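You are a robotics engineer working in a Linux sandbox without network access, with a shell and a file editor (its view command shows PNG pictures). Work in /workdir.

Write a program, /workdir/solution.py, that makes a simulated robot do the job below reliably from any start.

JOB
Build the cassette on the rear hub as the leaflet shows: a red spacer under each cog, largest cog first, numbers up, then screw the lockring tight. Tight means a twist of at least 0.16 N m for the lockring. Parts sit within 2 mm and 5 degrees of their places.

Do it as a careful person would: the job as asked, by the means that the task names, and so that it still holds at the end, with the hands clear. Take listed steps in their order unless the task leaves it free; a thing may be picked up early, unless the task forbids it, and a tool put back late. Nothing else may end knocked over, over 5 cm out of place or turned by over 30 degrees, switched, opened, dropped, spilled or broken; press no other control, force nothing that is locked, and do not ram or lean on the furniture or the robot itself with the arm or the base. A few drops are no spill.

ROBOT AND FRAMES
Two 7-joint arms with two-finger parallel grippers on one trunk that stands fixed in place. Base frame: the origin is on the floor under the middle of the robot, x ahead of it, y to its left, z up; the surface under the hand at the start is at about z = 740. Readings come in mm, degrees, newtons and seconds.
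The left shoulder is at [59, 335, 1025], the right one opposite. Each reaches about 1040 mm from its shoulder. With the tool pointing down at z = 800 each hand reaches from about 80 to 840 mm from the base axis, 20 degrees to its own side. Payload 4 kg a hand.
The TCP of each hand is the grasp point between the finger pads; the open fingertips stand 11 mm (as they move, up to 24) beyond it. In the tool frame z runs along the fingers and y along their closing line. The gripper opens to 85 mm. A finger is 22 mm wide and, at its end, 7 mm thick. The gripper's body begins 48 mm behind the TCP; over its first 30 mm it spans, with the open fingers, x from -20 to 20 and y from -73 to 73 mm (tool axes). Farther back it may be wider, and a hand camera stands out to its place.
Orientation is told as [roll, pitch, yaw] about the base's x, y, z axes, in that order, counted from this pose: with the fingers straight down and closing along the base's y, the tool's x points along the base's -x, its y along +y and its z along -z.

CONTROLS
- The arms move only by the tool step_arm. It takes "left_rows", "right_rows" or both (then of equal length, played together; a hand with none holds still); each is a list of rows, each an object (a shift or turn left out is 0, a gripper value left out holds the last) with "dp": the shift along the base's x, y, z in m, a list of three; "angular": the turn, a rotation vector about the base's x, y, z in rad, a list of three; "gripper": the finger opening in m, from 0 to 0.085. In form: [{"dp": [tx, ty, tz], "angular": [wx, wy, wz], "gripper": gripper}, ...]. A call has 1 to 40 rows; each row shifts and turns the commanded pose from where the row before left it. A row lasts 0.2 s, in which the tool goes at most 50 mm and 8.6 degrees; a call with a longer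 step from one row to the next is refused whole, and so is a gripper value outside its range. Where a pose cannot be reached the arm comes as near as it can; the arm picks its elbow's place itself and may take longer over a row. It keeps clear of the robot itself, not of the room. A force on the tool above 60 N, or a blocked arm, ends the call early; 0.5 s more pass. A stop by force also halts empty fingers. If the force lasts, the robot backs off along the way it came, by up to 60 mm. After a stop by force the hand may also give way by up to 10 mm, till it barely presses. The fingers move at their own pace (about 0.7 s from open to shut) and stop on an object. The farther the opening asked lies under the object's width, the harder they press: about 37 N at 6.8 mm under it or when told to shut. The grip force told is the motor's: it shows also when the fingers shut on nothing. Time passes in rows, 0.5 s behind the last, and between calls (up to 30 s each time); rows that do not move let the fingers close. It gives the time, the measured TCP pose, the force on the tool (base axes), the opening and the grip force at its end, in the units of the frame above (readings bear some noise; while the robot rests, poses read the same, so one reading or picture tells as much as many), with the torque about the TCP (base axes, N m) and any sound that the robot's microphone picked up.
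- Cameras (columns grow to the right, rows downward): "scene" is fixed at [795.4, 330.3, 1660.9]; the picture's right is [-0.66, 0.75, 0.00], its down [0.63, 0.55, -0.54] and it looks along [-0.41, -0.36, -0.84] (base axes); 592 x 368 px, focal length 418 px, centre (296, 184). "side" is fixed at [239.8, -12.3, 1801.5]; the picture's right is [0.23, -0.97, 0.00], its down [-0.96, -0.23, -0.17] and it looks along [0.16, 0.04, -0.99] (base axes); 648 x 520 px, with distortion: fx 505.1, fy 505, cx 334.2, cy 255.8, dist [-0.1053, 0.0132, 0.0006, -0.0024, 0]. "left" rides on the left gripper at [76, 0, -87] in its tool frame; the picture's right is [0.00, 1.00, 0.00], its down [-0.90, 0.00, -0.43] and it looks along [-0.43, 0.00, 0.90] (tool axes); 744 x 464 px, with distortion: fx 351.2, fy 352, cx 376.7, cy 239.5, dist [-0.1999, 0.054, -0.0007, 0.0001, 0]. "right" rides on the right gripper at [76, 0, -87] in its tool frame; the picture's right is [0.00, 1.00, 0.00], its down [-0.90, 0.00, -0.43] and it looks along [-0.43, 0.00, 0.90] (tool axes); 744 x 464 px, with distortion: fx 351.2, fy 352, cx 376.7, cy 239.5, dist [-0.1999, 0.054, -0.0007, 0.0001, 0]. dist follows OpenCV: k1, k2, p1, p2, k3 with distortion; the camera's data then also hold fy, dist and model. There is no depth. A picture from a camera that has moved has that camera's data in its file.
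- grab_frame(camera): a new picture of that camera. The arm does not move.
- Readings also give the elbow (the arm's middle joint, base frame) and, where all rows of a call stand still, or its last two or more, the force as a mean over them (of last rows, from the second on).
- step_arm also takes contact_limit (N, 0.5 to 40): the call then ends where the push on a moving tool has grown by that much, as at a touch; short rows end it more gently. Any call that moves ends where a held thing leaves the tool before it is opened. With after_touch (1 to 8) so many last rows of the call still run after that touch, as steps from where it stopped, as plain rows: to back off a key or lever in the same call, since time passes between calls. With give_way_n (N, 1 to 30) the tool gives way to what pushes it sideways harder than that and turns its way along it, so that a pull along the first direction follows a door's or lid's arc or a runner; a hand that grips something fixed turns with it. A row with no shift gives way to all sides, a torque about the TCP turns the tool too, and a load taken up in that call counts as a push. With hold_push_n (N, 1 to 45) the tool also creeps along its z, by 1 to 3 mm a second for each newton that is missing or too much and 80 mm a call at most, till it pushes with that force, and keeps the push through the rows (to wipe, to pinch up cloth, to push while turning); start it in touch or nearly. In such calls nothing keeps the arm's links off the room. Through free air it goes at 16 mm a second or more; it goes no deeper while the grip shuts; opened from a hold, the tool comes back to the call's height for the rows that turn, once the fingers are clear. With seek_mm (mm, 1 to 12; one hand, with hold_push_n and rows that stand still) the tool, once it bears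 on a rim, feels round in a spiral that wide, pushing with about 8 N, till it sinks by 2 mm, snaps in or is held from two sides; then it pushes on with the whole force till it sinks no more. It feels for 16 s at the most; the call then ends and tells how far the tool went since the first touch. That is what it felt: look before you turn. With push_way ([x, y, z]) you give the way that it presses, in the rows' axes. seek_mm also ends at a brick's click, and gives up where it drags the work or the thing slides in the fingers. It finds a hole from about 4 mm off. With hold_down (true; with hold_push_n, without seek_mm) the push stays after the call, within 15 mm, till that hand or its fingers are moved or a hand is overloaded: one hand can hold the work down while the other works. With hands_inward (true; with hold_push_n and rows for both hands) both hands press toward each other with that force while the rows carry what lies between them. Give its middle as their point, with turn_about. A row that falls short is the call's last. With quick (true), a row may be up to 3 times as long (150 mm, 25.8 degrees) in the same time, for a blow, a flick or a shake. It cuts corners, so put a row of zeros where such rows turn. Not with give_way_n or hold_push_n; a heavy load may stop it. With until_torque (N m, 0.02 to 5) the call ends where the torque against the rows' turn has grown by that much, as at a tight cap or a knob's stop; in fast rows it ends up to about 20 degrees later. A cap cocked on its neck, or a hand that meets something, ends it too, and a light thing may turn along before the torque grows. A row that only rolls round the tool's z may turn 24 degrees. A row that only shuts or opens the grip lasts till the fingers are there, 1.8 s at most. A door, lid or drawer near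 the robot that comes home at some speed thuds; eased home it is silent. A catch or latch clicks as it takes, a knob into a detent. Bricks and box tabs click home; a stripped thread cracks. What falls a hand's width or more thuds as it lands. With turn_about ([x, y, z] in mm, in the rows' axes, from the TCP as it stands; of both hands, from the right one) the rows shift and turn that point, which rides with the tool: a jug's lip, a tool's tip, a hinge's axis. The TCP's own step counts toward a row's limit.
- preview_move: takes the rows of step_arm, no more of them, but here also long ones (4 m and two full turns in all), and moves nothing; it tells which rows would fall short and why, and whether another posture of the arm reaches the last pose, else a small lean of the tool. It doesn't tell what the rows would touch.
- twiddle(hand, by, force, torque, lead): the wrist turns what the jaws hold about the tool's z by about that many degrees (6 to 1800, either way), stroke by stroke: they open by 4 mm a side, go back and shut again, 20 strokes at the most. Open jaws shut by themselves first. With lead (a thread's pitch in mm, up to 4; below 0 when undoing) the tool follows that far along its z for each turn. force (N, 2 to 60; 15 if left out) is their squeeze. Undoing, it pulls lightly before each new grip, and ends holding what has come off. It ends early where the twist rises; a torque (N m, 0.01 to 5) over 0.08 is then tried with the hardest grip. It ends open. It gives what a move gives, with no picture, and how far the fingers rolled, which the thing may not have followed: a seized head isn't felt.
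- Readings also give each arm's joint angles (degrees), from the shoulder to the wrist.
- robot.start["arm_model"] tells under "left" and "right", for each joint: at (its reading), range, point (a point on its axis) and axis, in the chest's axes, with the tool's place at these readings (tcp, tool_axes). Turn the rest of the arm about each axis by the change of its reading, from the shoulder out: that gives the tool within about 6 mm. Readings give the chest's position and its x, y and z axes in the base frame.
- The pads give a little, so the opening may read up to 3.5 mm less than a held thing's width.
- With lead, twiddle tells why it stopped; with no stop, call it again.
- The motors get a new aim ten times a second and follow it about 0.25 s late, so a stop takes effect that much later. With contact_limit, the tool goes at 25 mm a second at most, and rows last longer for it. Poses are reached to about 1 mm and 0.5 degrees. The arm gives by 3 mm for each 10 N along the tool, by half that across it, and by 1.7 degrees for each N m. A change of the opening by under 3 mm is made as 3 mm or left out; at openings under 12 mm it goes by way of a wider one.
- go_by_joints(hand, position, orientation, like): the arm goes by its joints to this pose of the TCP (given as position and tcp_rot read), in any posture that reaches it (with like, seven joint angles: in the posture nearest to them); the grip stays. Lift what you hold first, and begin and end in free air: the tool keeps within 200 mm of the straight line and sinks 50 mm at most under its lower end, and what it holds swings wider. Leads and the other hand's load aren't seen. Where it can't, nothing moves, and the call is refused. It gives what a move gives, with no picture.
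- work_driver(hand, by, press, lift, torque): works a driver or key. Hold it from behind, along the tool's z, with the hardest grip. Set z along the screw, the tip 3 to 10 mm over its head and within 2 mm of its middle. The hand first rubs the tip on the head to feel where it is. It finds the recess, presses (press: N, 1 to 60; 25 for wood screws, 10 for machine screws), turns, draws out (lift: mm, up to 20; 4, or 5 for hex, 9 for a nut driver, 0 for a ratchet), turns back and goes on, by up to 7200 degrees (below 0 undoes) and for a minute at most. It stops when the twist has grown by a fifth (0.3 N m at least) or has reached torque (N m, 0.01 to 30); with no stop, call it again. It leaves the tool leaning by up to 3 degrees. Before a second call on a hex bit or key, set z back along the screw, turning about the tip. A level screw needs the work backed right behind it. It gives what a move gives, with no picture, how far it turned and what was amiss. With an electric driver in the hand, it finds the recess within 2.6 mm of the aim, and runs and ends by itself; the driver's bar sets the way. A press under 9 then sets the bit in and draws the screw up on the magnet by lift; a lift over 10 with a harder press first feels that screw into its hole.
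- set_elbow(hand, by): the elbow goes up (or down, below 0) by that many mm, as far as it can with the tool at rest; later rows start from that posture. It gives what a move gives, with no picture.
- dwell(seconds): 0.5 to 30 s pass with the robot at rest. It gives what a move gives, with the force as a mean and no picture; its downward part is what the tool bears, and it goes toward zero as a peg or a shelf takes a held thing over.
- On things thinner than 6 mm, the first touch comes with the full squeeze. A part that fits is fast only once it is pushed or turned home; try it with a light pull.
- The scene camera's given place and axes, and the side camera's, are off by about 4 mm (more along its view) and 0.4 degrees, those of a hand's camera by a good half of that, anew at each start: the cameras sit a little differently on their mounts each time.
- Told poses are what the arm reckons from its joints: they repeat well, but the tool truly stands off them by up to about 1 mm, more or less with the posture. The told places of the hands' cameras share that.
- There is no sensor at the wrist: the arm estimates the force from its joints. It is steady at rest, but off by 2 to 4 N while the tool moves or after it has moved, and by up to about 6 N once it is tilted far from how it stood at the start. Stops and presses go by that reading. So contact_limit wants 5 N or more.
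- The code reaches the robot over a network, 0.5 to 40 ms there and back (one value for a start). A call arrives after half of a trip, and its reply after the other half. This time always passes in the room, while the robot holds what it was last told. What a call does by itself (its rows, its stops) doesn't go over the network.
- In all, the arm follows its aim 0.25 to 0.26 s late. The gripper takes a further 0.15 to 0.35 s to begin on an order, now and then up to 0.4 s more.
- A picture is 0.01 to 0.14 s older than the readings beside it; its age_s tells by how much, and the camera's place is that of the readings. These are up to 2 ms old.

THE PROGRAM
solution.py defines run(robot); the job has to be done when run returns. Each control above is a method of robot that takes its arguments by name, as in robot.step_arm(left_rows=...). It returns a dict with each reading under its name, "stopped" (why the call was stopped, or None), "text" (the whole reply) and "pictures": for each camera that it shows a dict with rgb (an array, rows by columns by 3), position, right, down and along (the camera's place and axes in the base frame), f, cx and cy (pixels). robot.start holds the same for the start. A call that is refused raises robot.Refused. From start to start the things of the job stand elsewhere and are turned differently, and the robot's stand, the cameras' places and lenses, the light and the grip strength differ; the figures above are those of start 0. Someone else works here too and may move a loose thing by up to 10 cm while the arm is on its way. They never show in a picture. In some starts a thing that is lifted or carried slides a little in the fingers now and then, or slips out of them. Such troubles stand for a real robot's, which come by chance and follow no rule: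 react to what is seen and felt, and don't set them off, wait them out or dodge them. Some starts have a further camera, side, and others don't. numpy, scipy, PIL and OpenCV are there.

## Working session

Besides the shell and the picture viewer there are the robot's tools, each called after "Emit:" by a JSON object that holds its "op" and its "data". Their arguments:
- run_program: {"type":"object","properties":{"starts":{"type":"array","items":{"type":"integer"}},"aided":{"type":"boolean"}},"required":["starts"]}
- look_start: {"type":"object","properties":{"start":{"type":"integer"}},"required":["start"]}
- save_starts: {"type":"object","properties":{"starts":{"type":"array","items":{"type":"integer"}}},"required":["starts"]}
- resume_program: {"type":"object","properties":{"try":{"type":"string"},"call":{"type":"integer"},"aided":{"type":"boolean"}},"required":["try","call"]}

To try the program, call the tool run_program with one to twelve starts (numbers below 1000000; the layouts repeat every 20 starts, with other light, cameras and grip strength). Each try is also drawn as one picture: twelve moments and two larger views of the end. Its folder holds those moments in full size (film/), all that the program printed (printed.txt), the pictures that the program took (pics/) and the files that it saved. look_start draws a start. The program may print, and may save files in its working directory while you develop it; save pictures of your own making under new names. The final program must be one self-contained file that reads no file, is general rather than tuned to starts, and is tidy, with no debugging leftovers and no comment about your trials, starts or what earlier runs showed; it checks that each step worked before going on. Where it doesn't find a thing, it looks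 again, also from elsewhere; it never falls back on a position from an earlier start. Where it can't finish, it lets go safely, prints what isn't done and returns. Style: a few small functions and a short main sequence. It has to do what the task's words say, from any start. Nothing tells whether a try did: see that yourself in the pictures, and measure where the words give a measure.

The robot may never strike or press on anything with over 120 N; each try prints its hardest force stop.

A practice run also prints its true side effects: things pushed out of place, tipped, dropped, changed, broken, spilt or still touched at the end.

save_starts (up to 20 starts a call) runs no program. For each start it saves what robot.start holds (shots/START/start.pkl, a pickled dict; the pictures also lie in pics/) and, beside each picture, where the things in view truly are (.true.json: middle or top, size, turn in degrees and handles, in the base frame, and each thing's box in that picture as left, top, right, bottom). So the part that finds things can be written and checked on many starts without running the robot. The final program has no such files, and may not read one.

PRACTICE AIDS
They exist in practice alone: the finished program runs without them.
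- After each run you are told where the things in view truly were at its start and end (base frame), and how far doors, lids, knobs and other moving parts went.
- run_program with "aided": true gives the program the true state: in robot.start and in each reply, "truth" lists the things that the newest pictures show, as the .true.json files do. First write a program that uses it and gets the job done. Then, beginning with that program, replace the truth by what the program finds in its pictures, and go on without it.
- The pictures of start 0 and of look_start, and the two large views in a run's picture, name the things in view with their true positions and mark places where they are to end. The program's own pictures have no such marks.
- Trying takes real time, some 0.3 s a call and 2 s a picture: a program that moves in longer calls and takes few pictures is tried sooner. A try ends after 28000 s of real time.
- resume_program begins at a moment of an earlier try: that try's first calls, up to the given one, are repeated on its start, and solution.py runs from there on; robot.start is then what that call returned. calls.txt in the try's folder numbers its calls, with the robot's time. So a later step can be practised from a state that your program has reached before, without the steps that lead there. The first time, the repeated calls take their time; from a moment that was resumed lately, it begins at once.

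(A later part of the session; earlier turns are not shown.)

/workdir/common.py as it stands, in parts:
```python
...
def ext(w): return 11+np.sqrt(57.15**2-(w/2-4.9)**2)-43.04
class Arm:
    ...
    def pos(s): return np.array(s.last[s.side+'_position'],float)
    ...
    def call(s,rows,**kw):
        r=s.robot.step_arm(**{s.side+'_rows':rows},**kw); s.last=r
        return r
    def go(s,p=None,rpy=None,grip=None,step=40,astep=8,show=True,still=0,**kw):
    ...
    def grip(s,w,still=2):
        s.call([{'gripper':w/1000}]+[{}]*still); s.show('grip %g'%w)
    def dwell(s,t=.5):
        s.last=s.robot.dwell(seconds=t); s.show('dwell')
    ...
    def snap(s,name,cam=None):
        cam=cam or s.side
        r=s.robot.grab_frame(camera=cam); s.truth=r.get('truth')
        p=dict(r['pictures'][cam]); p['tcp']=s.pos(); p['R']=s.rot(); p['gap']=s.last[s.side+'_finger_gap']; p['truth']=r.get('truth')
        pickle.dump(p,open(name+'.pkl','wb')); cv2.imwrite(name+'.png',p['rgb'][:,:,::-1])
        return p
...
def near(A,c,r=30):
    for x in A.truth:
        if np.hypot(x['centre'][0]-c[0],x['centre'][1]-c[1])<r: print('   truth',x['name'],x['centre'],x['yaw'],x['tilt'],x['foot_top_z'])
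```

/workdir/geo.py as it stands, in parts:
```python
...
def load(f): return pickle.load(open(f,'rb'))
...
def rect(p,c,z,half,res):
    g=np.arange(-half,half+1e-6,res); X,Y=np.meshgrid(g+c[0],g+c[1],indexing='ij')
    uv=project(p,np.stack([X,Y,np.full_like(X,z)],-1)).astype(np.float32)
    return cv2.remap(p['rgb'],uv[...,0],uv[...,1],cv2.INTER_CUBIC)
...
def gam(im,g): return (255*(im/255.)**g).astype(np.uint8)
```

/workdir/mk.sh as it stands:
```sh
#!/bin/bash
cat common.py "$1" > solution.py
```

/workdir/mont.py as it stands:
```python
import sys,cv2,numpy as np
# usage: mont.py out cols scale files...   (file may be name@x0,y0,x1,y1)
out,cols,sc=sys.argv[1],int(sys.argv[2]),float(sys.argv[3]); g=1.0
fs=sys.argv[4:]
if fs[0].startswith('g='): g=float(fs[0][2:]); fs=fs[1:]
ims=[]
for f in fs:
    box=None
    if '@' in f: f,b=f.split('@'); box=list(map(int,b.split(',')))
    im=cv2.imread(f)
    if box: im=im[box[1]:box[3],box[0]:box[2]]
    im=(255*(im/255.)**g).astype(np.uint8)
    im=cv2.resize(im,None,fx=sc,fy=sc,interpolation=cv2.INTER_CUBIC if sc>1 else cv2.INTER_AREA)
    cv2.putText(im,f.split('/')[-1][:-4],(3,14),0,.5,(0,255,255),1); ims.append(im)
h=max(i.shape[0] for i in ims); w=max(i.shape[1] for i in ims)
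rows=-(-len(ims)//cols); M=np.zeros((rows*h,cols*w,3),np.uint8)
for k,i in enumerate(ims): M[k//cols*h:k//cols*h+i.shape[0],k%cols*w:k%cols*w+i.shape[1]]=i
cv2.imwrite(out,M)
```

Emit:
{"op": "run_program", "data": {"starts": [0], "aided": true}}

```text
start 0: the program ran to its end; ended at 34 s after 15 calls; force stops 0; side effects: none; picture: runs/007_start0/film.png
truly, at the start (base frame, mm): cassette spacer middle [374.0, 207.0, 755.0], turned -90.0 degrees; twenty-one-tooth cog middle [570.0, 186.0, 761.0], turned -90.0 degrees; cassette spacer middle [374.0, 138.0, 755.0], turned -90.0 degrees; nineteen-tooth cog middle [635.0, 90.0, 761.0], turned -90.0 degrees; cassette spacer middle [374.0, 69.0, 755.0], turned -90.0 degrees; seventeen-tooth cog middle [635.0, -88.0, 761.0], turned -90.0 degrees; cassette spacer middle [374.0, 0.0, 755.0], turned -90.0 degrees; sixteen-tooth cog middle [568.0, -190.0, 761.0], turned -90.0 degrees; cassette spacer middle [374.0, -69.0, 755.0], turned -90.0 degrees; fifteen-tooth cog middle [458.0, 198.0, 761.0], turned -90.0 degrees; cassette spacer middle [374.0, -138.0, 755.0], turned -90.0 degrees; fourteen-tooth cog middle [462.0, 103.0, 761.0], turned -90.0 degrees; cassette spacer middle [374.0, -207.0, 755.0], turned -90.0 degrees; thirteen-tooth cog middle [462.0, -103.0, 761.0], turned -90.0 degrees; cassette spacer middle [442.0, 0.0, 755.0], turned -90.0 degrees; twelve-tooth cog middle [458.0, -198.0, 761.0], turned -90.0 degrees
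truly, at the end (base frame, mm): cassette spacer middle [374.0, 207.0, 755.0], turned -90.0 degrees; twenty-one-tooth cog middle [547.0, 190.0, 759.0], turned -112.0 degrees; cassette spacer middle [374.0, 138.0, 755.0], turned -90.0 degrees; nineteen-tooth cog middle [635.0, 90.0, 761.0], turned -90.0 degrees; cassette spacer middle [374.0, 69.0, 755.0], turned -90.0 degrees; seventeen-tooth cog middle [635.0, -88.0, 761.0], turned -90.0 degrees; cassette spacer middle [374.0, 0.0, 755.0], turned -90.0 degrees; sixteen-tooth cog middle [568.0, -190.0, 761.0], turned -90.0 degrees; cassette spacer middle [374.0, -69.0, 755.0], turned -90.0 degrees; fifteen-tooth cog middle [458.0, 198.0, 761.0], turned -90.0 degrees; cassette spacer middle [374.0, -138.0, 755.0], turned -90.0 degrees; fourteen-tooth cog middle [462.0, 103.0, 761.0], turned -90.0 degrees; cassette spacer middle [374.0, -207.0, 755.0], turned -90.0 degrees; thirteen-tooth cog middle [462.0, -103.0, 761.0], turned -90.0 degrees; cassette spacer middle [442.0, 0.0, 755.0], turned -90.0 degrees; twelve-tooth cog middle [458.0, -198.0, 761.0], turned -90.0 degrees
go l t 2.0 p [601.5, 185.5, 930.0] err [0.5, -0.5, 0.0] rot [0.0, 0.2, 0.1] F [-3.0, -1.5, 0.6] T [0.24, -0.43, 0.01] gap 85.2 0.1 stop None
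go l t 3.7 p [600.8, 185.2, 779.8] err [-0.2, -0.8, -0.2] rot [0.0, 0.1, 0.1] F [-1.9, -0.4, 0.4] T [0.04, -0.27, 0.03] gap 85.2 0.1 stop None
go l t 5.2 p [601.1, 185.2, 768.1] err [0.1, -0.8, -0.3] rot [0.0, 0.1, 0.1] F [-1.7, 0.0, -1.1] T [0.07, -0.11, -0.01] gap 85.2 0.0 stop None
go l t 12.1 p [590.7, 186.0, 769.2] err [0.0, 0.0, 0.0] rot [0.0, -0.4, 0.1] F [-0.4, -1.0, 1.1] T [0.34, -0.04, -0.01] gap 85.6 0.6 stop stopped in row 32 (left hand): the force on the tool changed by as much as was asked; the commanded pose now lies on the row's line, as far along as the tool got
dwell l t 13.1 p [590.7, 186.0, 769.2] err [0.0, 0.0, 0.0] rot [0.0, -0.4, 0.1] F [-0.7, -1.1, 1.4] T [0.34, -0.02, -0.01] gap 85.6 0.1 stop None
   truth twenty-one-tooth cog [569.0, 186.0, 761.0] -88.0 0 [760.0, 762.0]
grip 76 l t 14.9 p [591.5, 185.7, 769.4] err [0.8, -0.3, 0.2] rot [-0.3, -0.1, 0.1] F [0.8, 0.1, 2.6] T [0.2, 0.04, 0.01] gap 85.2 32.5 stop None
dwell l t 16.0 p [591.5, 185.7, 769.4] err [0.8, -0.3, 0.2] rot [-0.3, -0.1, 0.1] F [0.7, 0.1, 2.7] T [0.21, 0.04, 0.02] gap 85.2 32.9 stop None
   truth twenty-one-tooth cog [569.0, 186.0, 761.0] -87.0 0 [760.0, 762.0]
go l t 17.3 p [590.6, 185.1, 774.5] err [0.0, 0.0, 0.0] rot [-0.4, 0.0, 0.1] F [-1.7, -1.8, -1.2] T [0.36, -0.15, 0.12] gap 75.2 0.1 stop stopped in row 5 (left hand): the held thing left the tool; the commanded pose is now the measured one
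   truth twenty-one-tooth cog [547.0, 190.0, 759.0] -112.0 18 [742.0, 776.0]
dwell l t 22.9 p [590.7, 185.1, 774.5] err [0.1, 0.0, 0.0] rot [-0.4, 0.0, 0.2] F [-1.8, -1.8, -1.2] T [0.37, -0.16, 0.11] gap 75.2 0.1 stop None
   truth twenty-one-tooth cog [547.0, 190.0, 759.0] -112.0 18 [742.0, 776.0]
dwell l t 33.5 p [590.7, 185.1, 774.5] err [0.1, 0.0, 0.0] rot [-0.4, 0.0, 0.1] F [-1.8, -1.8, -1.3] T [0.36, -0.17, 0.12] gap 75.2 0.0 stop None
   truth twenty-one-tooth cog [547.0, 190.0, 759.0] -112.0 18 [742.0, 776.0]
```

```bash
cd /workdir; R=$(ls -d runs/* | tail -1); python3 mont.py v/a.png 2 1.3 g=0.7 $R/d_{2,3,4,6}.png
```

```text
(no output)
```

View /workdir/v/a.png

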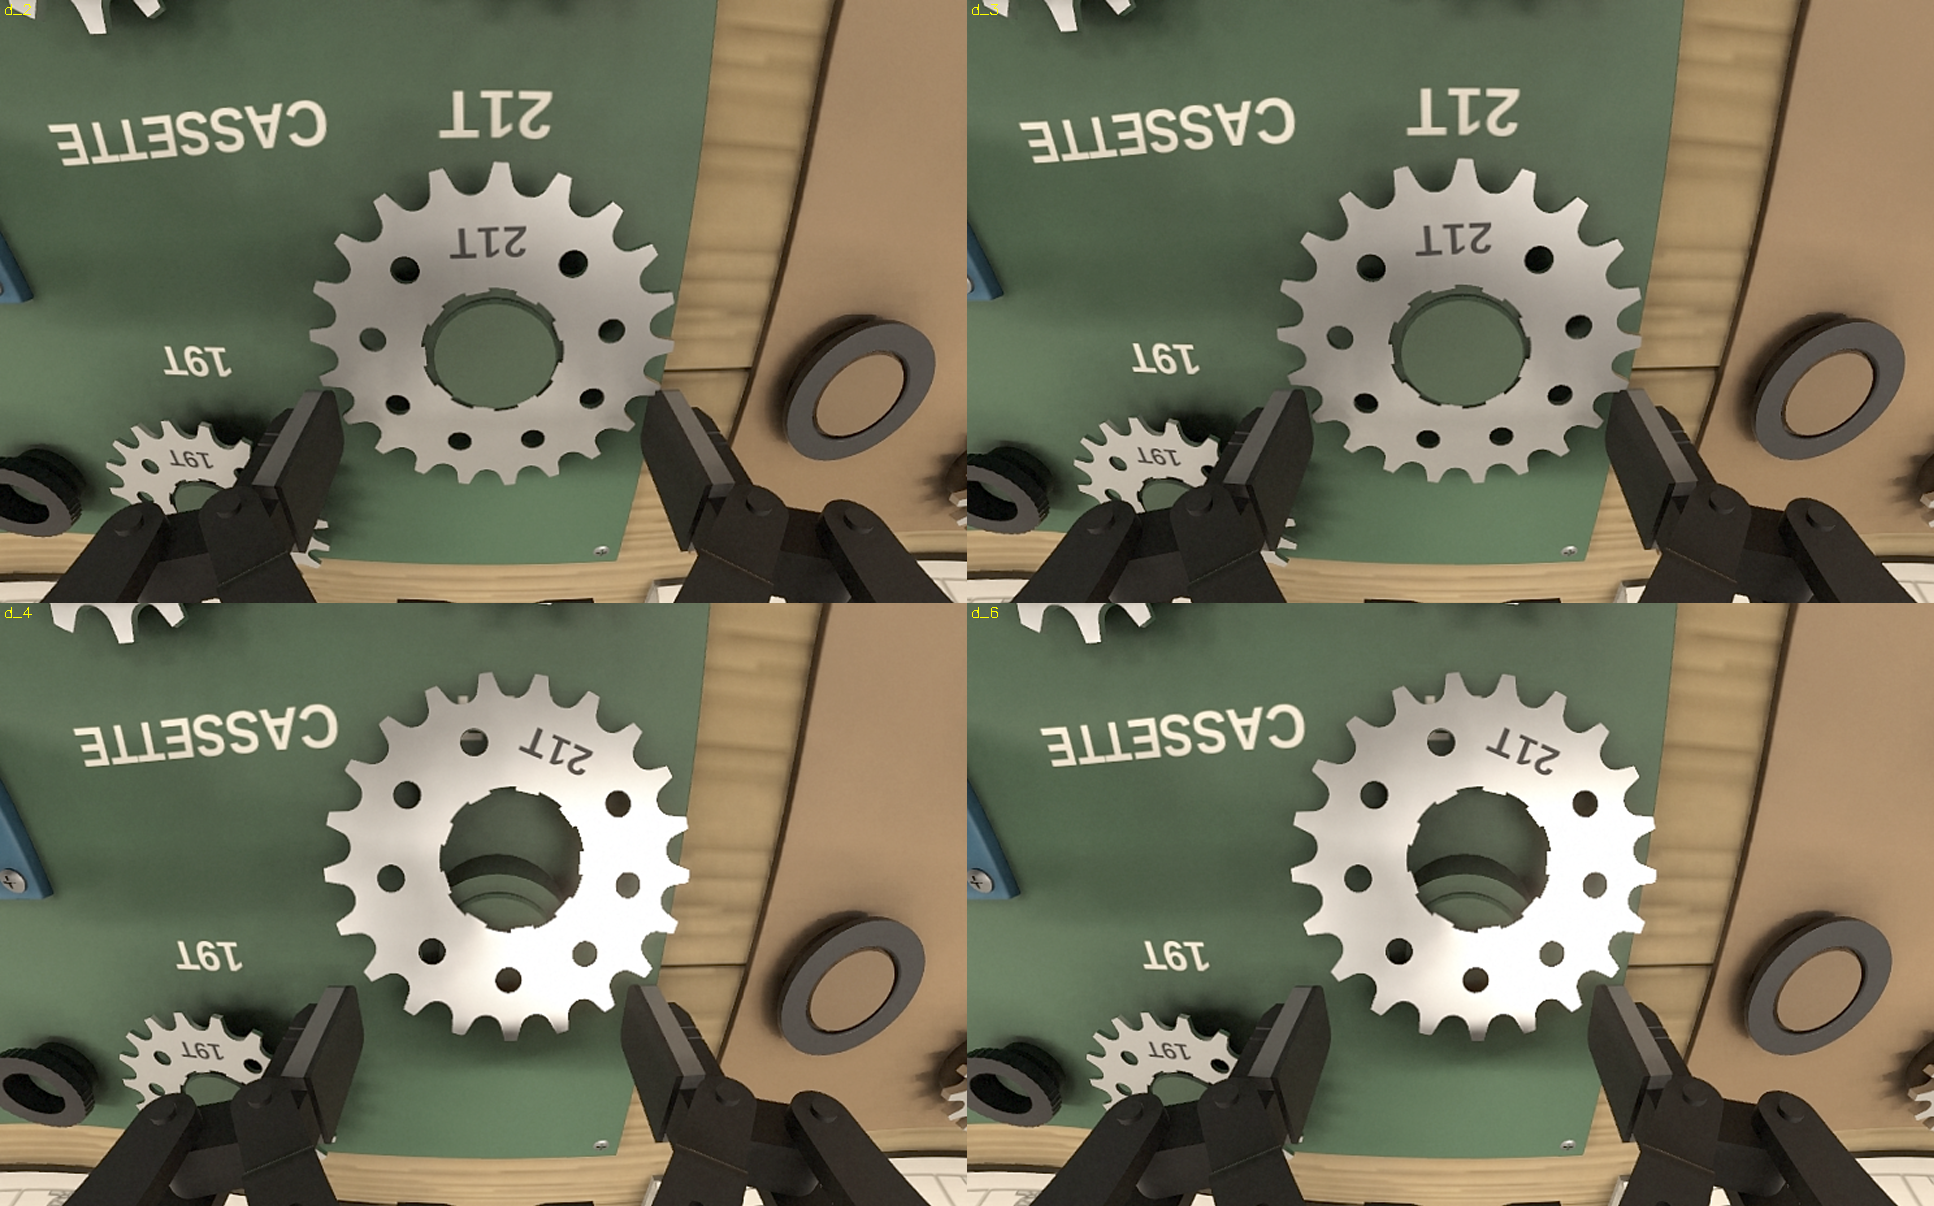

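```bash
cd /workdir; cat > e6.py <<'EOF'
def run(robot):
    L=Arm(robot,'left')
    C=np.array([462,103.])
    L.go([*C,930],[0,0,0],grip=70)
    for yaw in (0,4,8,13,17,21,26):
        L.go([*C,800],[0,0,yaw],grip=68,show=False)
        L.go([*C,757+ext(61)],still=1,step=10,show=False)
        L.grip(50); L.snap('b_14_%d'%yaw); near(L,C); L.call([{'gripper':.068}])
    L.go([*C,820],[0,0,0])
EOF
./mk.sh e6.py
python3 - <<'EOF'
from geo import *
ims=[]
for f in ('runs/006_start0/d_3.pkl','runs/007_start0/d_3.pkl'):
    p=load(f); im=gam(rect(p,(575,186),762,55,0.12),.7).copy()
    for sy in (-1,1):
        q=[p['tcp']+p['R']@np.array([sx*11,sy*(p['gap']/2+t),0]) for sx,t in ((-1,0),(1,0),(1,7),(-1,7))]
        pts=np.array([[(a[1]-186+55+1)/.12,(a[0]-575+55+.8)/.12] for a in q]).astype(np.int32)
        cv2.polylines(im,[pts],True,(0,255,255),1)
    ims.append(im)
cv2.imwrite('v/a.png',np.hstack(ims)[:,:,::-1])
EOF
```

```text
(no output)
```

Emit:
{"op": "run_program", "data": {"starts": [0], "aided": true}}

```text
start 0: the program ran to its end; ended at 39 s after 37 calls; force stops 0; side effects: none; picture: runs/008_start0/film.png
truly, at the start (base frame, mm): cassette spacer middle [374.0, 207.0, 755.0], turned -90.0 degrees; twenty-one-tooth cog middle [570.0, 186.0, 761.0], turned -90.0 degrees; cassette spacer middle [374.0, 138.0, 755.0], turned -90.0 degrees; nineteen-tooth cog middle [635.0, 90.0, 761.0], turned -90.0 degrees; cassette spacer middle [374.0, 69.0, 755.0], turned -90.0 degrees; seventeen-tooth cog middle [635.0, -88.0, 761.0], turned -90.0 degrees; cassette spacer middle [374.0, 0.0, 755.0], turned -90.0 degrees; sixteen-tooth cog middle [568.0, -190.0, 761.0], turned -90.0 degrees; cassette spacer middle [374.0, -69.0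, 755.0], turned -90.0 degrees; fifteen-tooth cog middle [458.0, 198.0, 761.0], turned -90.0 degrees; cassette spacer middle [374.0, -138.0, 755.0], turned -90.0 degrees; fourteen-tooth cog middle [462.0, 103.0, 761.0], turned -90.0 degrees; cassette spacer middle [374.0, -207.0, 755.0], turned -90.0 degrees; thirteen-tooth cog middle [462.0, -103.0, 761.0], turned -90.0 degrees; cassette spacer middle [442.0, 0.0, 755.0], turned -90.0 degrees; twelve-tooth cog middle [458.0, -198.0, 761.0], turned -90.0 degrees
truly, at the end (base frame, mm): cassette spacer middle [374.0, 207.0, 755.0], turned -90.0 degrees; twenty-one-tooth cog middle [570.0, 186.0, 761.0], turned -90.0 degrees; cassette spacer middle [374.0, 138.0, 755.0], turned -90.0 degrees; nineteen-tooth cog middle [635.0, 90.0, 761.0], turned -90.0 degrees; cassette spacer middle [374.0, 69.0, 755.0], turned -90.0 degrees; seventeen-tooth cog middle [635.0, -88.0, 761.0], turned -90.0 degrees; cassette spacer middle [374.0, 0.0, 755.0], turned -90.0 degrees; sixteen-tooth cog middle [568.0, -190.0, 761.0], turned -90.0 degrees; cassette spacer middle [374.0, -69.0, 755.0], turned -90.0 degrees; fifteen-tooth cog middle [458.0, 198.0, 761.0], turned -90.0 degrees; cassette spacer middle [374.0, -138.0, 755.0], turned -90.0 degrees; fourteen-tooth cog middle [462.0, 102.0, 761.0], turned -90.0 degrees; cassette spacer middle [374.0, -207.0, 755.0], turned -90.0 degrees; thirteen-tooth cog middle [462.0, -103.0, 761.0], turned -90.0 degrees; cassette spacer middle [442.0, 0.0, 755.0], turned -90.0 degrees; twelve-tooth cog middle [458.0, -198.0, 761.0], turned -90.0 degrees
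go l t 1.8 p [461.9, 102.2, 929.5] err [-0.1, -0.8, -0.5] rot [0.1, 0.2, 0.1] F [-2.6, -1.2, -1.7] T [0.43, -0.24, 0.04] gap 70.4 0.1 stop None
grip 50 l t 6.2 p [461.8, 102.5, 775.7] err [-0.2, -0.5, -0.4] rot [-0.1, 0.0, 0.0] F [-1.8, 0.7, -0.5] T [-0.08, -0.26, 0.02] gap 60.8 34.2 stop None
   truth fourteen-tooth cog [462.0, 102.0, 761.0] -90.0 1 [760.0, 763.0]
grip 50 l t 11.3 p [461.7, 102.7, 775.8] err [-0.3, -0.3, -0.3] rot [0.1, 0.1, 3.8] F [-2.3, -2.3, -1.0] T [0.39, -0.39, 0.18] gap 60.8 33.2 stop None
   truth fourteen-tooth cog [462.0, 102.0, 761.0] -90.0 1 [760.0, 763.0]
grip 50 l t 16.1 p [461.7, 102.9, 775.8] err [-0.3, -0.1, -0.3] rot [-0.2, -0.1, 7.8] F [-1.9, 0.1, 0.4] T [0.0, -0.46, -0.05] gap 60.8 33.1 stop None
   truth fourteen-tooth cog [462.0, 103.0, 761.0] -90.0 1 [760.0, 763.0]
grip 50 l t 21.4 p [461.7, 103.1, 775.8] err [-0.3, 0.1, -0.3] rot [-0.2, -0.1, 12.9] F [-0.4, -0.4, -0.1] T [0.07, -0.21, -0.07] gap 60.8 33.0 stop None
   truth fourteen-tooth cog [462.0, 103.0, 761.0] -90.0 1 [760.0, 762.0]
grip 50 l t 26.5 p [461.7, 102.5, 775.5] err [-0.3, -0.5, -0.6] rot [0.1, 0.0, 17.0] F [-2.0, 0.6, 1.4] T [0.03, -0.31, 0.08] gap 60.8 34.0 stop None
   truth fourteen-tooth cog [462.0, 102.0, 761.0] -90.0 0 [760.0, 762.0]
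grip 50 l t 31.8 p [462.1, 102.7, 775.1] err [0.1, -0.3, -1.0] rot [0.2, 0.0, 21.1] F [-1.2, 1.5, 0.6] T [-0.09, -0.19, 0.01] gap 60.8 33.1 stop None
   truth fourteen-tooth cog [462.0, 102.0, 761.0] -90.0 0 [760.0, 762.0]
grip 50 l t 36.8 p [462.0, 102.9, 775.3] err [0.0, -0.1, -0.8] rot [-0.1, -0.1, 26.0] F [-1.2, -0.9, 0.4] T [0.04, -0.3, -0.12] gap 60.8 33.0 stop None
   truth fourteen-tooth cog [462.0, 103.0, 761.0] -90.0 1 [760.0, 762.0]
go l t 39.4 p [462.1, 102.5, 819.4] err [0.1, -0.5, -0.6] rot [0.0, -0.2, -0.3] F [-3.9, -0.2, -2.4] T [0.01, -0.64, -0.22] gap 68.4 0.2 stop None
```

View /workdir/v/a.png

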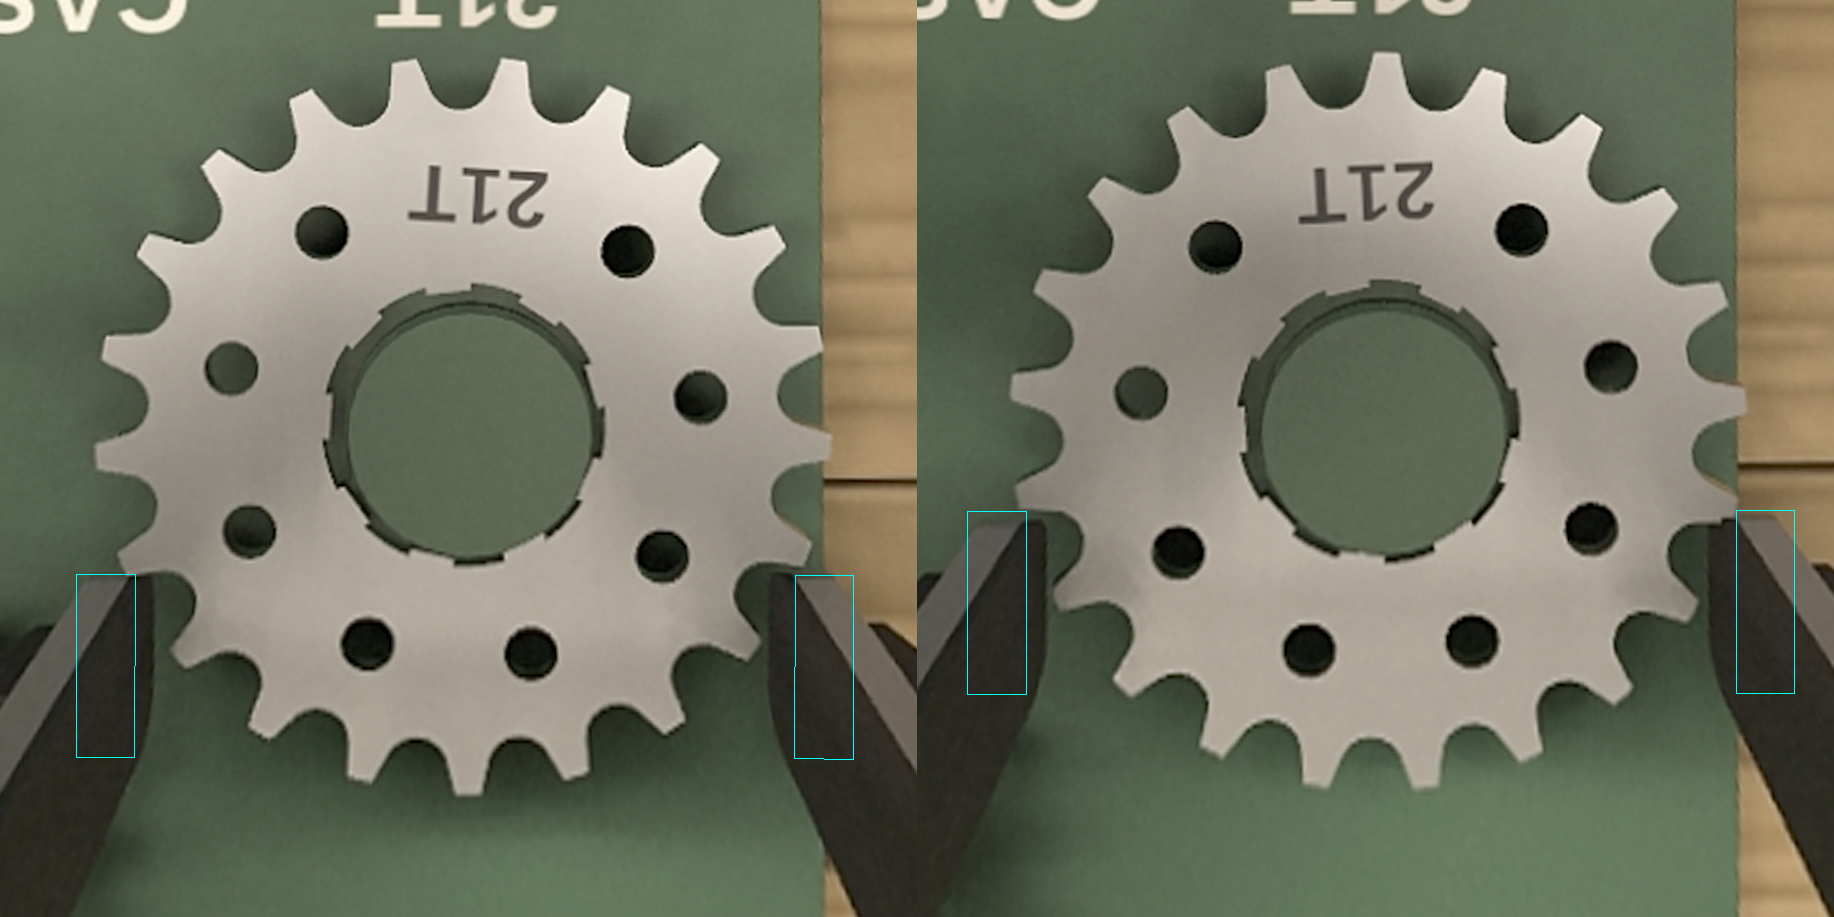

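```bash
cd /workdir; cat > e7.py <<'EOF'
def run(robot):
    L=Arm(robot,'left')
    for C,r,angs in ((np.array([458,198.]),32.5,(0,6,10,14,18,22)),):
        L.go([*C,930],[0,0,0],grip=75)
        for a in angs:
            d=10+r*np.sin(np.radians(a)); print('ANGLE',a,d)
            L.go([C[0]+d,C[1],800],grip=72,show=False)
            L.go([C[0]+d,C[1],755+ext(2*r)],still=1,step=10,show=False)
            L.grip(52)
            r_=L.go(L.p+[0,0,6],step=2,still=5); L.snap('b_%d'%a); near(L,C)
            if r_['stopped']: break
            L.go(L.p+[0,0,-6],step=2,show=False)
            L.call([{'gripper':.072}])
    L.go([*C,820],[0,0,0])
EOF
./mk.sh e7.py
```

```text
(no output)
```

Emit:
{"op": "run_program", "data": {"starts": [0], "aided": true}}

```text
start 0: the program ran to its end; ended at 41 s after 35 calls; force stops 0; side effects: none; picture: runs/009_start0/film.png
truly, at the start (base frame, mm): cassette spacer middle [374.0, 207.0, 755.0], turned -90.0 degrees; twenty-one-tooth cog middle [570.0, 186.0, 761.0], turned -90.0 degrees; cassette spacer middle [374.0, 138.0, 755.0], turned -90.0 degrees; nineteen-tooth cog middle [635.0, 90.0, 761.0], turned -90.0 degrees; cassette spacer middle [374.0, 69.0, 755.0], turned -90.0 degrees; seventeen-tooth cog middle [635.0, -88.0, 761.0], turned -90.0 degrees; cassette spacer middle [374.0, 0.0, 755.0], turned -90.0 degrees; sixteen-tooth cog middle [568.0, -190.0, 761.0], turned -90.0 degrees; cassette spacer middle [374.0, -69.0, 755.0], turned -90.0 degrees; fifteen-tooth cog middle [458.0, 198.0, 761.0], turned -90.0 degrees; cassette spacer middle [374.0, -138.0, 755.0], turned -90.0 degrees; fourteen-tooth cog middle [462.0, 103.0, 761.0], turned -90.0 degrees; cassette spacer middle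 [374.0, -207.0, 755.0], turned -90.0 degrees; thirteen-tooth cog middle [462.0, -103.0, 761.0], turned -90.0 degrees; cassette spacer middle [442.0, 0.0, 755.0], turned -90.0 degrees; twelve-tooth cog middle [458.0, -198.0, 761.0], turned -90.0 degrees
truly, at the end (base frame, mm): cassette spacer middle [374.0, 207.0, 755.0], turned -90.0 degrees; twenty-one-tooth cog middle [570.0, 186.0, 761.0], turned -90.0 degrees; cassette spacer middle [374.0, 138.0, 755.0], turned -90.0 degrees; nineteen-tooth cog middle [635.0, 90.0, 761.0], turned -90.0 degrees; cassette spacer middle [374.0, 69.0, 755.0], turned -90.0 degrees; seventeen-tooth cog middle [635.0, -88.0, 761.0], turned -90.0 degrees; cassette spacer middle [374.0, 0.0, 755.0], turned -90.0 degrees; sixteen-tooth cog middle [568.0, -190.0, 761.0], turned -90.0 degrees; cassette spacer middle [374.0, -69.0, 755.0], turned -90.0 degrees; fifteen-tooth cog middle [436.0, 198.0, 758.0], turned -138.0 degrees; cassette spacer middle [374.0, -138.0, 755.0], turned -90.0 degrees; fourteen-tooth cog middle [462.0, 103.0, 761.0], turned -90.0 degrees; cassette spacer middle [374.0, -207.0, 755.0], turned -90.0 degrees; thirteen-tooth cog middle [462.0, -103.0, 761.0], turned -90.0 degrees; cassette spacer middle [442.0, 0.0, 755.0], turned -90.0 degrees; twelve-tooth cog middle [458.0, -198.0, 761.0], turned -90.0 degrees
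go l t 1.9 p [457.7, 197.4, 929.7] err [-0.3, -0.6, -0.3] rot [0.0, 0.2, 0.1] F [-2.5, -1.1, -2.0] T [0.44, -0.29, 0.05] gap 75.2 0.1 stop None
ANGLE 0 10.0
grip 52 l t 6.1 p [468.6, 197.2, 773.0] err [0.6, -0.8, -0.0] rot [0.1, 0.1, 0.1] F [-0.7, -0.9, 0.5] T [0.14, -0.05, -0.02] gap 64.8 37.0 stop None
go l t 8.2 p [468.1, 197.1, 778.7] err [0.1, -0.9, -0.3] rot [0.0, 0.1, 0.1] F [-1.5, 1.3, 0.0] T [-0.27, -0.2, -0.1] gap 64.8 36.8 stop None
   truth fifteen-tooth cog [458.0, 197.0, 766.0] -90.0 0 [765.0, 768.0]
ANGLE 6 13.397175056198737
grip 52 l t 14.1 p [471.6, 197.8, 773.5] err [0.2, -0.2, 0.5] rot [0.0, -0.1, 0.0] F [-3.1, 0.5, 2.7] T [-0.12, -0.4, -0.02] gap 64.4 37.2 stop None
go l t 16.3 p [471.4, 197.5, 778.6] err [0.0, -0.5, -0.4] rot [0.0, -0.1, 0.0] F [-2.3, -1.0, -1.9] T [0.15, -0.35, -0.22] gap 64.4 36.8 stop None
   truth fifteen-tooth cog [458.0, 198.0, 767.0] -90.0 1 [765.0, 768.0]
ANGLE 10 15.643565774175237
grip 52 l t 22.4 p [473.9, 197.8, 772.8] err [0.3, -0.2, -0.2] rot [0.0, 0.0, 0.0] F [0.1, -1.7, 0.9] T [0.37, 0.06, -0.01] gap 63.6 36.8 stop None
go l t 24.5 p [473.6, 197.5, 779.1] err [-0.0, -0.5, 0.1] rot [0.0, 0.0, 0.0] F [-2.6, -0.7, -3.1] T [0.43, -0.44, -0.28] gap 63.6 36.6 stop None
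   truth fifteen-tooth cog [458.0, 198.0, 767.0] -90.0 0 [766.0, 768.0]
ANGLE 14 17.8624616069892
grip 52 l t 30.4 p [475.6, 197.6, 773.5] err [-0.3, -0.4, 0.5] rot [0.1, 0.0, 0.0] F [-0.9, 1.1, 1.3] T [0.36, -0.17, 0.02] gap 62.8 34.3 stop None
go l t 32.5 p [476.0, 197.8, 778.4] err [0.1, -0.2, -0.6] rot [0.0, 0.0, 0.0] F [-1.5, -0.3, -0.5] T [0.23, -0.21, -0.09] gap 62.8 34.0 stop None
   truth fifteen-tooth cog [458.0, 198.0, 766.0] -91.0 1 [764.0, 768.0]
ANGLE 18 20.04305231718579
grip 52 l t 39.1 p [481.6, 197.9, 774.2] err [3.6, -0.1, 1.2] rot [-0.2, -0.4, 0.1] F [2.5, 1.5, 0.8] T [0.12, -0.51, -0.19] gap 58.0 22.0 stop None
go l t 40.2 p [478.7, 197.2, 779.2] err [0.0, 0.0, 0.0] rot [-0.2, 0.0, 0.0] F [-1.1, 1.7, -2.6] T [-0.01, -0.15, -0.24] gap 50.8 0.0 stop stopped in row 4 (left hand): the held thing left the tool; the commanded pose is now the measured one
   truth fifteen-tooth cog [436.0, 198.0, 758.0] -138.0 23 [739.0, 777.0]
go l t 41.2 p [458.0, 198.2, 820.0] err [0.0, 0.2, 0.0] rot [-0.2, 0.0, 0.0] F [-1.1, -0.8, -1.2] T [0.38, -0.12, -0.15] gap 50.8 0.1 stop None
```

```bash
cd /workdir; cat > e8.py <<'EOF'
def run(robot):
    L=Arm(robot,'left')
    C=np.array([570,186.])
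    d=31
    L.go([570+d,186,930],[0,0,0],grip=85)
    L.go([570+d,186,780],still=2)
    L.go([570+d,186,748+ext(85)],step=4,still=1)
    for d in (23,21,19,17,15,13):
        L.go([570+d,186,748+ext(85)],step=1,still=2); 
        if d in (19,15,13): L.snap('d_%d'%d); near(L,C)
    L.go([570+18,186,748+ext(85)],step=1,still=2)
    L.go([570+20,186,748+ext(85)],step=1,still=2)
    L.snap('d_3'); near(L,C)
    L.go(L.p+[0,0,6],step=2,still=2);L.snap('d_4'); near(L,C)
    L.dwell(5);L.snap('d_5'); near(L,C)
EOF
./mk.sh e8.py
```

```text
(no output)
```

Emit:
{"op": "run_program", "data": {"starts": [0], "aided": true}}

```text
start 0: the program ran to its end; ended at 27 s after 19 calls; force stops 0; side effects: cog is still touched; picture: runs/010_start0/film.png
truly, at the start (base frame, mm): cassette spacer middle [374.0, 207.0, 755.0], turned -90.0 degrees; twenty-one-tooth cog middle [570.0, 186.0, 761.0], turned -90.0 degrees; cassette spacer middle [374.0, 138.0, 755.0], turned -90.0 degrees; nineteen-tooth cog middle [635.0, 90.0, 761.0], turned -90.0 degrees; cassette spacer middle [374.0, 69.0, 755.0], turned -90.0 degrees; seventeen-tooth cog middle [635.0, -88.0, 761.0], turned -90.0 degrees; cassette spacer middle [374.0, 0.0, 755.0], turned -90.0 degrees; sixteen-tooth cog middle [568.0, -190.0, 761.0], turned -90.0 degrees; cassette spacer middle [374.0, -69.0, 755.0], turned -90.0 degrees; fifteen-tooth cog middle [458.0, 198.0, 761.0], turned -90.0 degrees; cassette spacer middle [374.0, -138.0, 755.0], turned -90.0 degrees; fourteen-tooth cog middle [462.0, 103.0, 761.0], turned -90.0 degrees; cassette spacer middle [374.0, -207.0, 755.0], turned -90.0 degrees; thirteen-tooth cog middle [462.0, -103.0, 761.0], turned -90.0 degrees; cassette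 spacer middle [442.0, 0.0, 755.0], turned -90.0 degrees; twelve-tooth cog middle [458.0, -198.0, 761.0], turned -90.0 degrees
truly, at the end (base frame, mm): cassette spacer middle [374.0, 207.0, 755.0], turned -90.0 degrees; twenty-one-tooth cog middle [570.0, 185.0, 766.0], turned -88.0 degrees; cassette spacer middle [374.0, 138.0, 755.0], turned -90.0 degrees; nineteen-tooth cog middle [635.0, 90.0, 761.0], turned -90.0 degrees; cassette spacer middle [374.0, 69.0, 755.0], turned -90.0 degrees; seventeen-tooth cog middle [635.0, -88.0, 761.0], turned -90.0 degrees; cassette spacer middle [374.0, 0.0, 755.0], turned -90.0 degrees; sixteen-tooth cog middle [568.0, -190.0, 761.0], turned -90.0 degrees; cassette spacer middle [374.0, -69.0, 755.0], turned -90.0 degrees; fifteen-tooth cog middle [458.0, 198.0, 761.0], turned -90.0 degrees; cassette spacer middle [374.0, -138.0, 755.0], turned -90.0 degrees; fourteen-tooth cog middle [462.0, 103.0, 761.0], turned -90.0 degrees; cassette spacer middle [374.0, -207.0, 755.0], turned -90.0 degrees; thirteen-tooth cog middle [462.0, -103.0, 761.0], turned -90.0 degrees; cassette spacer middle [442.0, 0.0, 755.0], turned -90.0 degrees; twelve-tooth cog middle [458.0, -198.0, 761.0], turned -90.0 degrees
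go l t 2.7 p [601.1, 185.7, 931.4] err [0.1, -0.3, 1.4] rot [0.0, 0.0, 0.1] F [-2.0, -0.9, 0.0] T [0.12, -0.35, -0.09] gap 85.2 0.1 stop None
go l t 5.2 p [602.0, 185.4, 779.6] err [1.0, -0.6, -0.4] rot [0.0, 0.1, 0.1] F [-1.3, -0.1, 0.9] T [-0.02, -0.27, -0.01] gap 85.2 0.1 stop None
go l t 7.1 p [601.8, 186.0, 759.2] err [0.8, 0.0, 0.2] rot [0.0, 0.1, 0.1] F [-4.0, 0.1, 0.0] T [0.1, -0.5, 0.16] gap 85.2 0.0 stop None
go l t 9.6 p [593.8, 186.0, 759.3] err [0.8, 0.0, 0.3] rot [0.0, 0.0, 0.1] F [-1.2, -1.2, 0.1] T [0.38, -0.12, 0.02] gap 85.2 0.1 stop None
go l t 11.0 p [591.9, 186.1, 759.0] err [0.9, 0.1, 0.0] rot [0.0, 0.1, 0.1] F [0.1, -0.2, -1.0] T [0.2, 0.09, 0.03] gap 85.2 0.0 stop None
go l t 12.3 p [590.6, 185.9, 759.3] err [1.6, -0.1, 0.3] rot [0.0, 0.0, 0.1] F [-0.1, 0.0, -2.2] T [0.2, -0.25, -0.01] gap 85.6 0.1 stop None
   truth twenty-one-tooth cog [569.0, 186.0, 761.0] -88.0 0 [760.0, 762.0]
go l t 13.7 p [590.1, 185.9, 759.5] err [3.1, -0.1, 0.5] rot [-0.1, -0.2, 0.2] F [3.2, -0.5, -2.9] T [0.2, -0.24, 0.01] gap 85.6 0.1 stop None
go l t 15.0 p [589.9, 186.0, 759.5] err [4.9, 0.0, 0.5] rot [-0.1, -0.3, 0.2] F [6.0, -0.9, -3.8] T [0.2, -0.27, 0.03] gap 86.0 0.3 stop None
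   truth twenty-one-tooth cog [569.0, 186.0, 761.0] -88.0 0 [760.0, 762.0]
go l t 16.4 p [589.4, 186.1, 760.0] err [6.4, 0.1, 1.0] rot [-0.1, -0.5, 0.3] F [9.6, -1.0, -4.6] T [0.25, -0.29, -0.01] gap 86.0 0.4 stop None
   truth twenty-one-tooth cog [569.0, 186.0, 761.0] -88.0 0 [760.0, 762.0]
go l t 18.4 p [589.5, 185.9, 759.5] err [1.5, -0.1, 0.5] rot [0.0, 0.0, 0.1] F [0.6, 0.8, 1.2] T [0.22, -0.2, -0.04] gap 86.0 0.6 stop None
go l t 19.7 p [590.7, 185.7, 759.4] err [0.7, -0.3, 0.4] rot [0.0, 0.1, 0.1] F [-2.0, -0.9, 0.4] T [0.23, -0.19, -0.01] gap 86.0 0.0 stop None
   truth twenty-one-tooth cog [570.0, 185.0, 761.0] -88.0 0 [760.0, 762.0]
go l t 21.3 p [590.3, 185.5, 765.0] err [0.3, -0.5, 0.0] rot [0.0, 0.0, 0.1] F [-0.4, -1.2, -1.3] T [0.25, 0.07, -0.12] gap 86.0 0.4 stop None
   truth twenty-one-tooth cog [570.0, 185.0, 766.0] -88.0 0 [765.0, 767.0]
dwell l t 26.9 p [590.3, 185.5, 765.0] err [0.3, -0.5, 0.0] rot [0.0, 0.0, 0.1] F [-0.4, -1.3, -1.3] T [0.26, 0.08, -0.13] gap 86.0 1.5 stop None
   truth twenty-one-tooth cog [570.0, 185.0, 766.0] -88.0 0 [765.0, 767.0]
```

```bash
cd /workdir; cat > e9.py <<'EOF'
H=np.array([525,0.])
def spacer(L,C,k):
    L.go([*C,930],[0,0,0],grip=52,show=False)
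    L.go([*C,790],show=False)
    L.go([*C,752+ext(41)],still=1,step=8,show=False)
    L.grip(30); off=L.pos()[:2]-C
    L.go([*C,800],step=10,show=False)
    L.go([*C,890+ext(41)+8],show=False)
    L.go([*(H+off),890+ext(41)+8],show=False)
    L.go([*(H+off),890+ext(41)],still=2)
    L.go([*(H+off),850.5+4.8*k+ext(41)],step=2,contact_limit=8)
    L.grip(50); L.go([*H,930],show=False)
def run(robot):
    L=Arm(robot,'left')
    Rr=Arm(robot,'right'); Rr.go([380,-330,1100],[0,0,0])
    spacer(L,np.array([442,0.]),0)
    C=np.array([570,186.]); z=752+ext(85)
    L.go([601,186,930],[0,0,0],grip=85,show=False)
    L.go([601,186,780],show=False)
    L.go([601,186,z],step=6,still=1)
    for d in (13,9,5,1):
        L.go([570+d,186,z],step=2,still=1); 
    L.go([L.pos()[0]+1,186,z],step=3,still=2)
    L.snap('d_3'); near(L,C); off=L.pos()[:2]-C
    L.go(L.p+[0,0,6],step=2,still=2);L.snap('d_4'); near(L,C)
    L.go([L.p[0],186,925]);
    L.go([*(H+off),925],step=30,still=2); L.snap('d_5'); near(L,H)
    L.go([*(H+off),z+893-760],still=2); L.snap('d_6'); near(L,H)
    L.go(L.p+[0,0,-10],step=.5,contact_limit=5); L.dwell(); L.snap('d_7'); near(L,H)
EOF
./mk.sh e9.py
```

```text
(no output)
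```

Emit:
{"op": "run_program", "data": {"starts": [0], "aided": true}}

```text
start 0: the program ran to its end; ended at 46 s after 31 calls; force stops 0; side effects: none; picture: runs/011_start0/film.png
truly, at the start (base frame, mm): cassette spacer middle [374.0, 207.0, 755.0], turned -90.0 degrees; twenty-one-tooth cog middle [570.0, 186.0, 761.0], turned -90.0 degrees; cassette spacer middle [374.0, 138.0, 755.0], turned -90.0 degrees; nineteen-tooth cog middle [635.0, 90.0, 761.0], turned -90.0 degrees; cassette spacer middle [374.0, 69.0, 755.0], turned -90.0 degrees; seventeen-tooth cog middle [635.0, -88.0, 761.0], turned -90.0 degrees; cassette spacer middle [374.0, 0.0, 755.0], turned -90.0 degrees; sixteen-tooth cog middle [568.0, -190.0, 761.0], turned -90.0 degrees; cassette spacer middle [374.0, -69.0, 755.0], turned -90.0 degrees; fifteen-tooth cog middle [458.0, 198.0, 761.0], turned -90.0 degrees; cassette spacer middle [374.0, -138.0, 755.0], turned -90.0 degrees; fourteen-tooth cog middle [462.0, 103.0, 761.0], turned -90.0 degrees; cassette spacer middle [374.0, -207.0, 755.0], turned -90.0 degrees; thirteen-tooth cog middle [462.0, -103.0, 761.0], turned -90.0 degrees; cassette spacer middle [442.0, 0.0, 755.0], turned -90.0 degrees; twelve-tooth cog middle [458.0, -198.0, 761.0], turned -90.0 degrees
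truly, at the end (base frame, mm): cassette spacer middle [374.0, 207.0, 755.0], turned -90.0 degrees; twenty-one-tooth cog middle [551.0, 186.0, 759.0], turned -89.0 degrees; cassette spacer middle [374.0, 138.0, 755.0], turned -90.0 degrees; nineteen-tooth cog middle [635.0, 90.0, 761.0], turned -90.0 degrees; cassette spacer middle [374.0, 69.0, 755.0], turned -90.0 degrees; seventeen-tooth cog middle [635.0, -88.0, 761.0], turned -90.0 degrees; cassette spacer middle [374.0, 0.0, 755.0], turned -90.0 degrees; sixteen-tooth cog middle [568.0, -190.0, 761.0], turned -90.0 degrees; cassette spacer middle [374.0, -69.0, 755.0], turned -90.0 degrees; fifteen-tooth cog middle [458.0, 198.0, 761.0], turned -90.0 degrees; cassette spacer middle [374.0, -138.0, 755.0], turned -90.0 degrees; fourteen-tooth cog middle [462.0, 103.0, 761.0], turned -90.0 degrees; cassette spacer middle [374.0, -207.0, 755.0], turned -90.0 degrees; thirteen-tooth cog middle [462.0, -103.0, 761.0], turned -90.0 degrees; cassette spacer middle [525.0, 0.0, 853.0], turned -90.0 degrees; twelve-tooth cog middle [458.0, -198.0, 761.0], turned -90.0 degrees
 p [526.1, -1.0, 913.8] err [0.7, -0.4, 0.9] rot [0.0, 0.0, 0.1] F [-1.2, 0.1, -0.1] T [0.2, -0.06, 0.02] gap 41.2 34.5 stop None
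go l t 18.6 p [525.4, 0.0, 873.9] err [0.0, 0.6, 0.5] rot [0.1, 0.2, 0.2] F [-4.7, 3.8, 2.5] T [0.02, -0.54, -0.09] gap 41.2 34.3 stop None
grip 50 l t 20.1 p [525.2, -1.1, 873.8] err [-0.2, -0.5, 0.4] rot [-0.2, -0.1, 0.2] F [-2.6, 0.4, -0.1] T [-0.02, -0.41, -0.05] gap 50.4 0.1 stop None
go l t 25.4 p [601.3, 185.8, 762.4] err [0.3, -0.2, -0.6] rot [0.0, 0.0, 0.1] F [-3.3, 0.2, 0.4] T [0.1, -0.41, -0.13] gap 85.2 0.0 stop None
go l t 28.0 p [589.8, 186.0, 763.6] err [6.8, 0.0, 0.6] rot [-0.2, -0.6, 0.3] F [8.5, 0.6, -2.2] T [0.04, -0.31, -0.27] gap 86.0 0.1 stop None
go l t 29.1 p [589.3, 186.1, 764.1] err [10.3, 0.1, 1.1] rot [-0.2, -1.0, 0.4] F [13.3, -0.1, -4.7] T [0.18, -0.44, -0.28] gap 86.4 1.3 stop None
go l t 30.2 p [588.9, 186.3, 764.8] err [13.9, 0.3, 1.8] rot [-0.3, -1.4, 0.5] F [19.8, -1.6, -5.8] T [0.17, -0.4, -0.23] gap 86.4 0.5 stop None
go l t 31.4 p [572.9, 185.3, 765.7] err [1.9, -0.7, 2.7] rot [-0.1, -0.2, 0.1] F [-1.0, -0.9, 3.1] T [0.3, -0.41, -0.07] gap 86.4 0.4 stop None
go l t 32.7 p [574.5, 186.1, 763.2] err [0.6, 0.1, 0.2] rot [-0.1, 0.1, 0.2] F [-2.3, 0.5, -0.4] T [-0.06, -0.53, -0.06] gap 85.2 0.0 stop None
   truth twenty-one-tooth cog [552.0, 186.0, 760.0] -88.0 19 [743.0, 776.0]
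go l t 34.2 p [574.7, 185.8, 769.0] err [0.8, -0.2, 0.0] rot [-0.1, 0.0, 0.1] F [-1.3, 1.0, -1.9] T [-0.02, -0.3, -0.2] gap 85.2 0.1 stop None
   truth twenty-one-tooth cog [552.0, 186.0, 759.0] -89.0 19 [743.0, 776.0]
go l t 36.4 p [573.7, 185.8, 924.4] err [-0.2, -0.2, -0.6] rot [-0.1, 0.0, 0.1] F [-0.9, 0.2, -0.2] T [0.11, -0.22, -0.15] gap 85.2 0.1 stop None
go l t 39.5 p [529.9, -0.2, 925.1] err [0.4, -0.3, 0.1] rot [-0.1, 0.0, 0.1] F [-3.1, -0.8, -2.0] T [0.2, -0.43, -0.06] gap 85.2 0.1 stop None
   truth cassette spacer [525.0, 0.0, 853.0] -90.0 0 [852.0, 855.0]
go l t 40.6 p [530.3, -0.7, 896.1] err [0.8, -0.8, 0.1] rot [0.0, 0.0, 0.1] F [-1.3, 1.9, -2.0] T [-0.02, -0.1, -0.1] gap 85.2 0.0 stop None
   truth cassette spacer [525.0, 0.0, 853.0] -90.0 0 [852.0, 855.0]
go l t 45.2 p [530.4, -0.1, 886.3] err [0.9, -0.2, 0.3] rot [0.0, 0.0, 0.1] F [-0.8, 0.0, -1.1] T [0.3, -0.11, 0.05] gap 85.2 0.1 stop None
dwell l t 46.3 p [530.6, -0.3, 885.8] err [1.1, -0.4, -0.2] rot [-0.1, 0.0, 0.1] F [-1.8, -0.7, -0.7] T [0.4, -0.26, 0.09] gap 85.2 0.1 stop None
   truth cassette spacer [525.0, 0.0, 853.0] -90.0 0 [852.0, 855.0]
```

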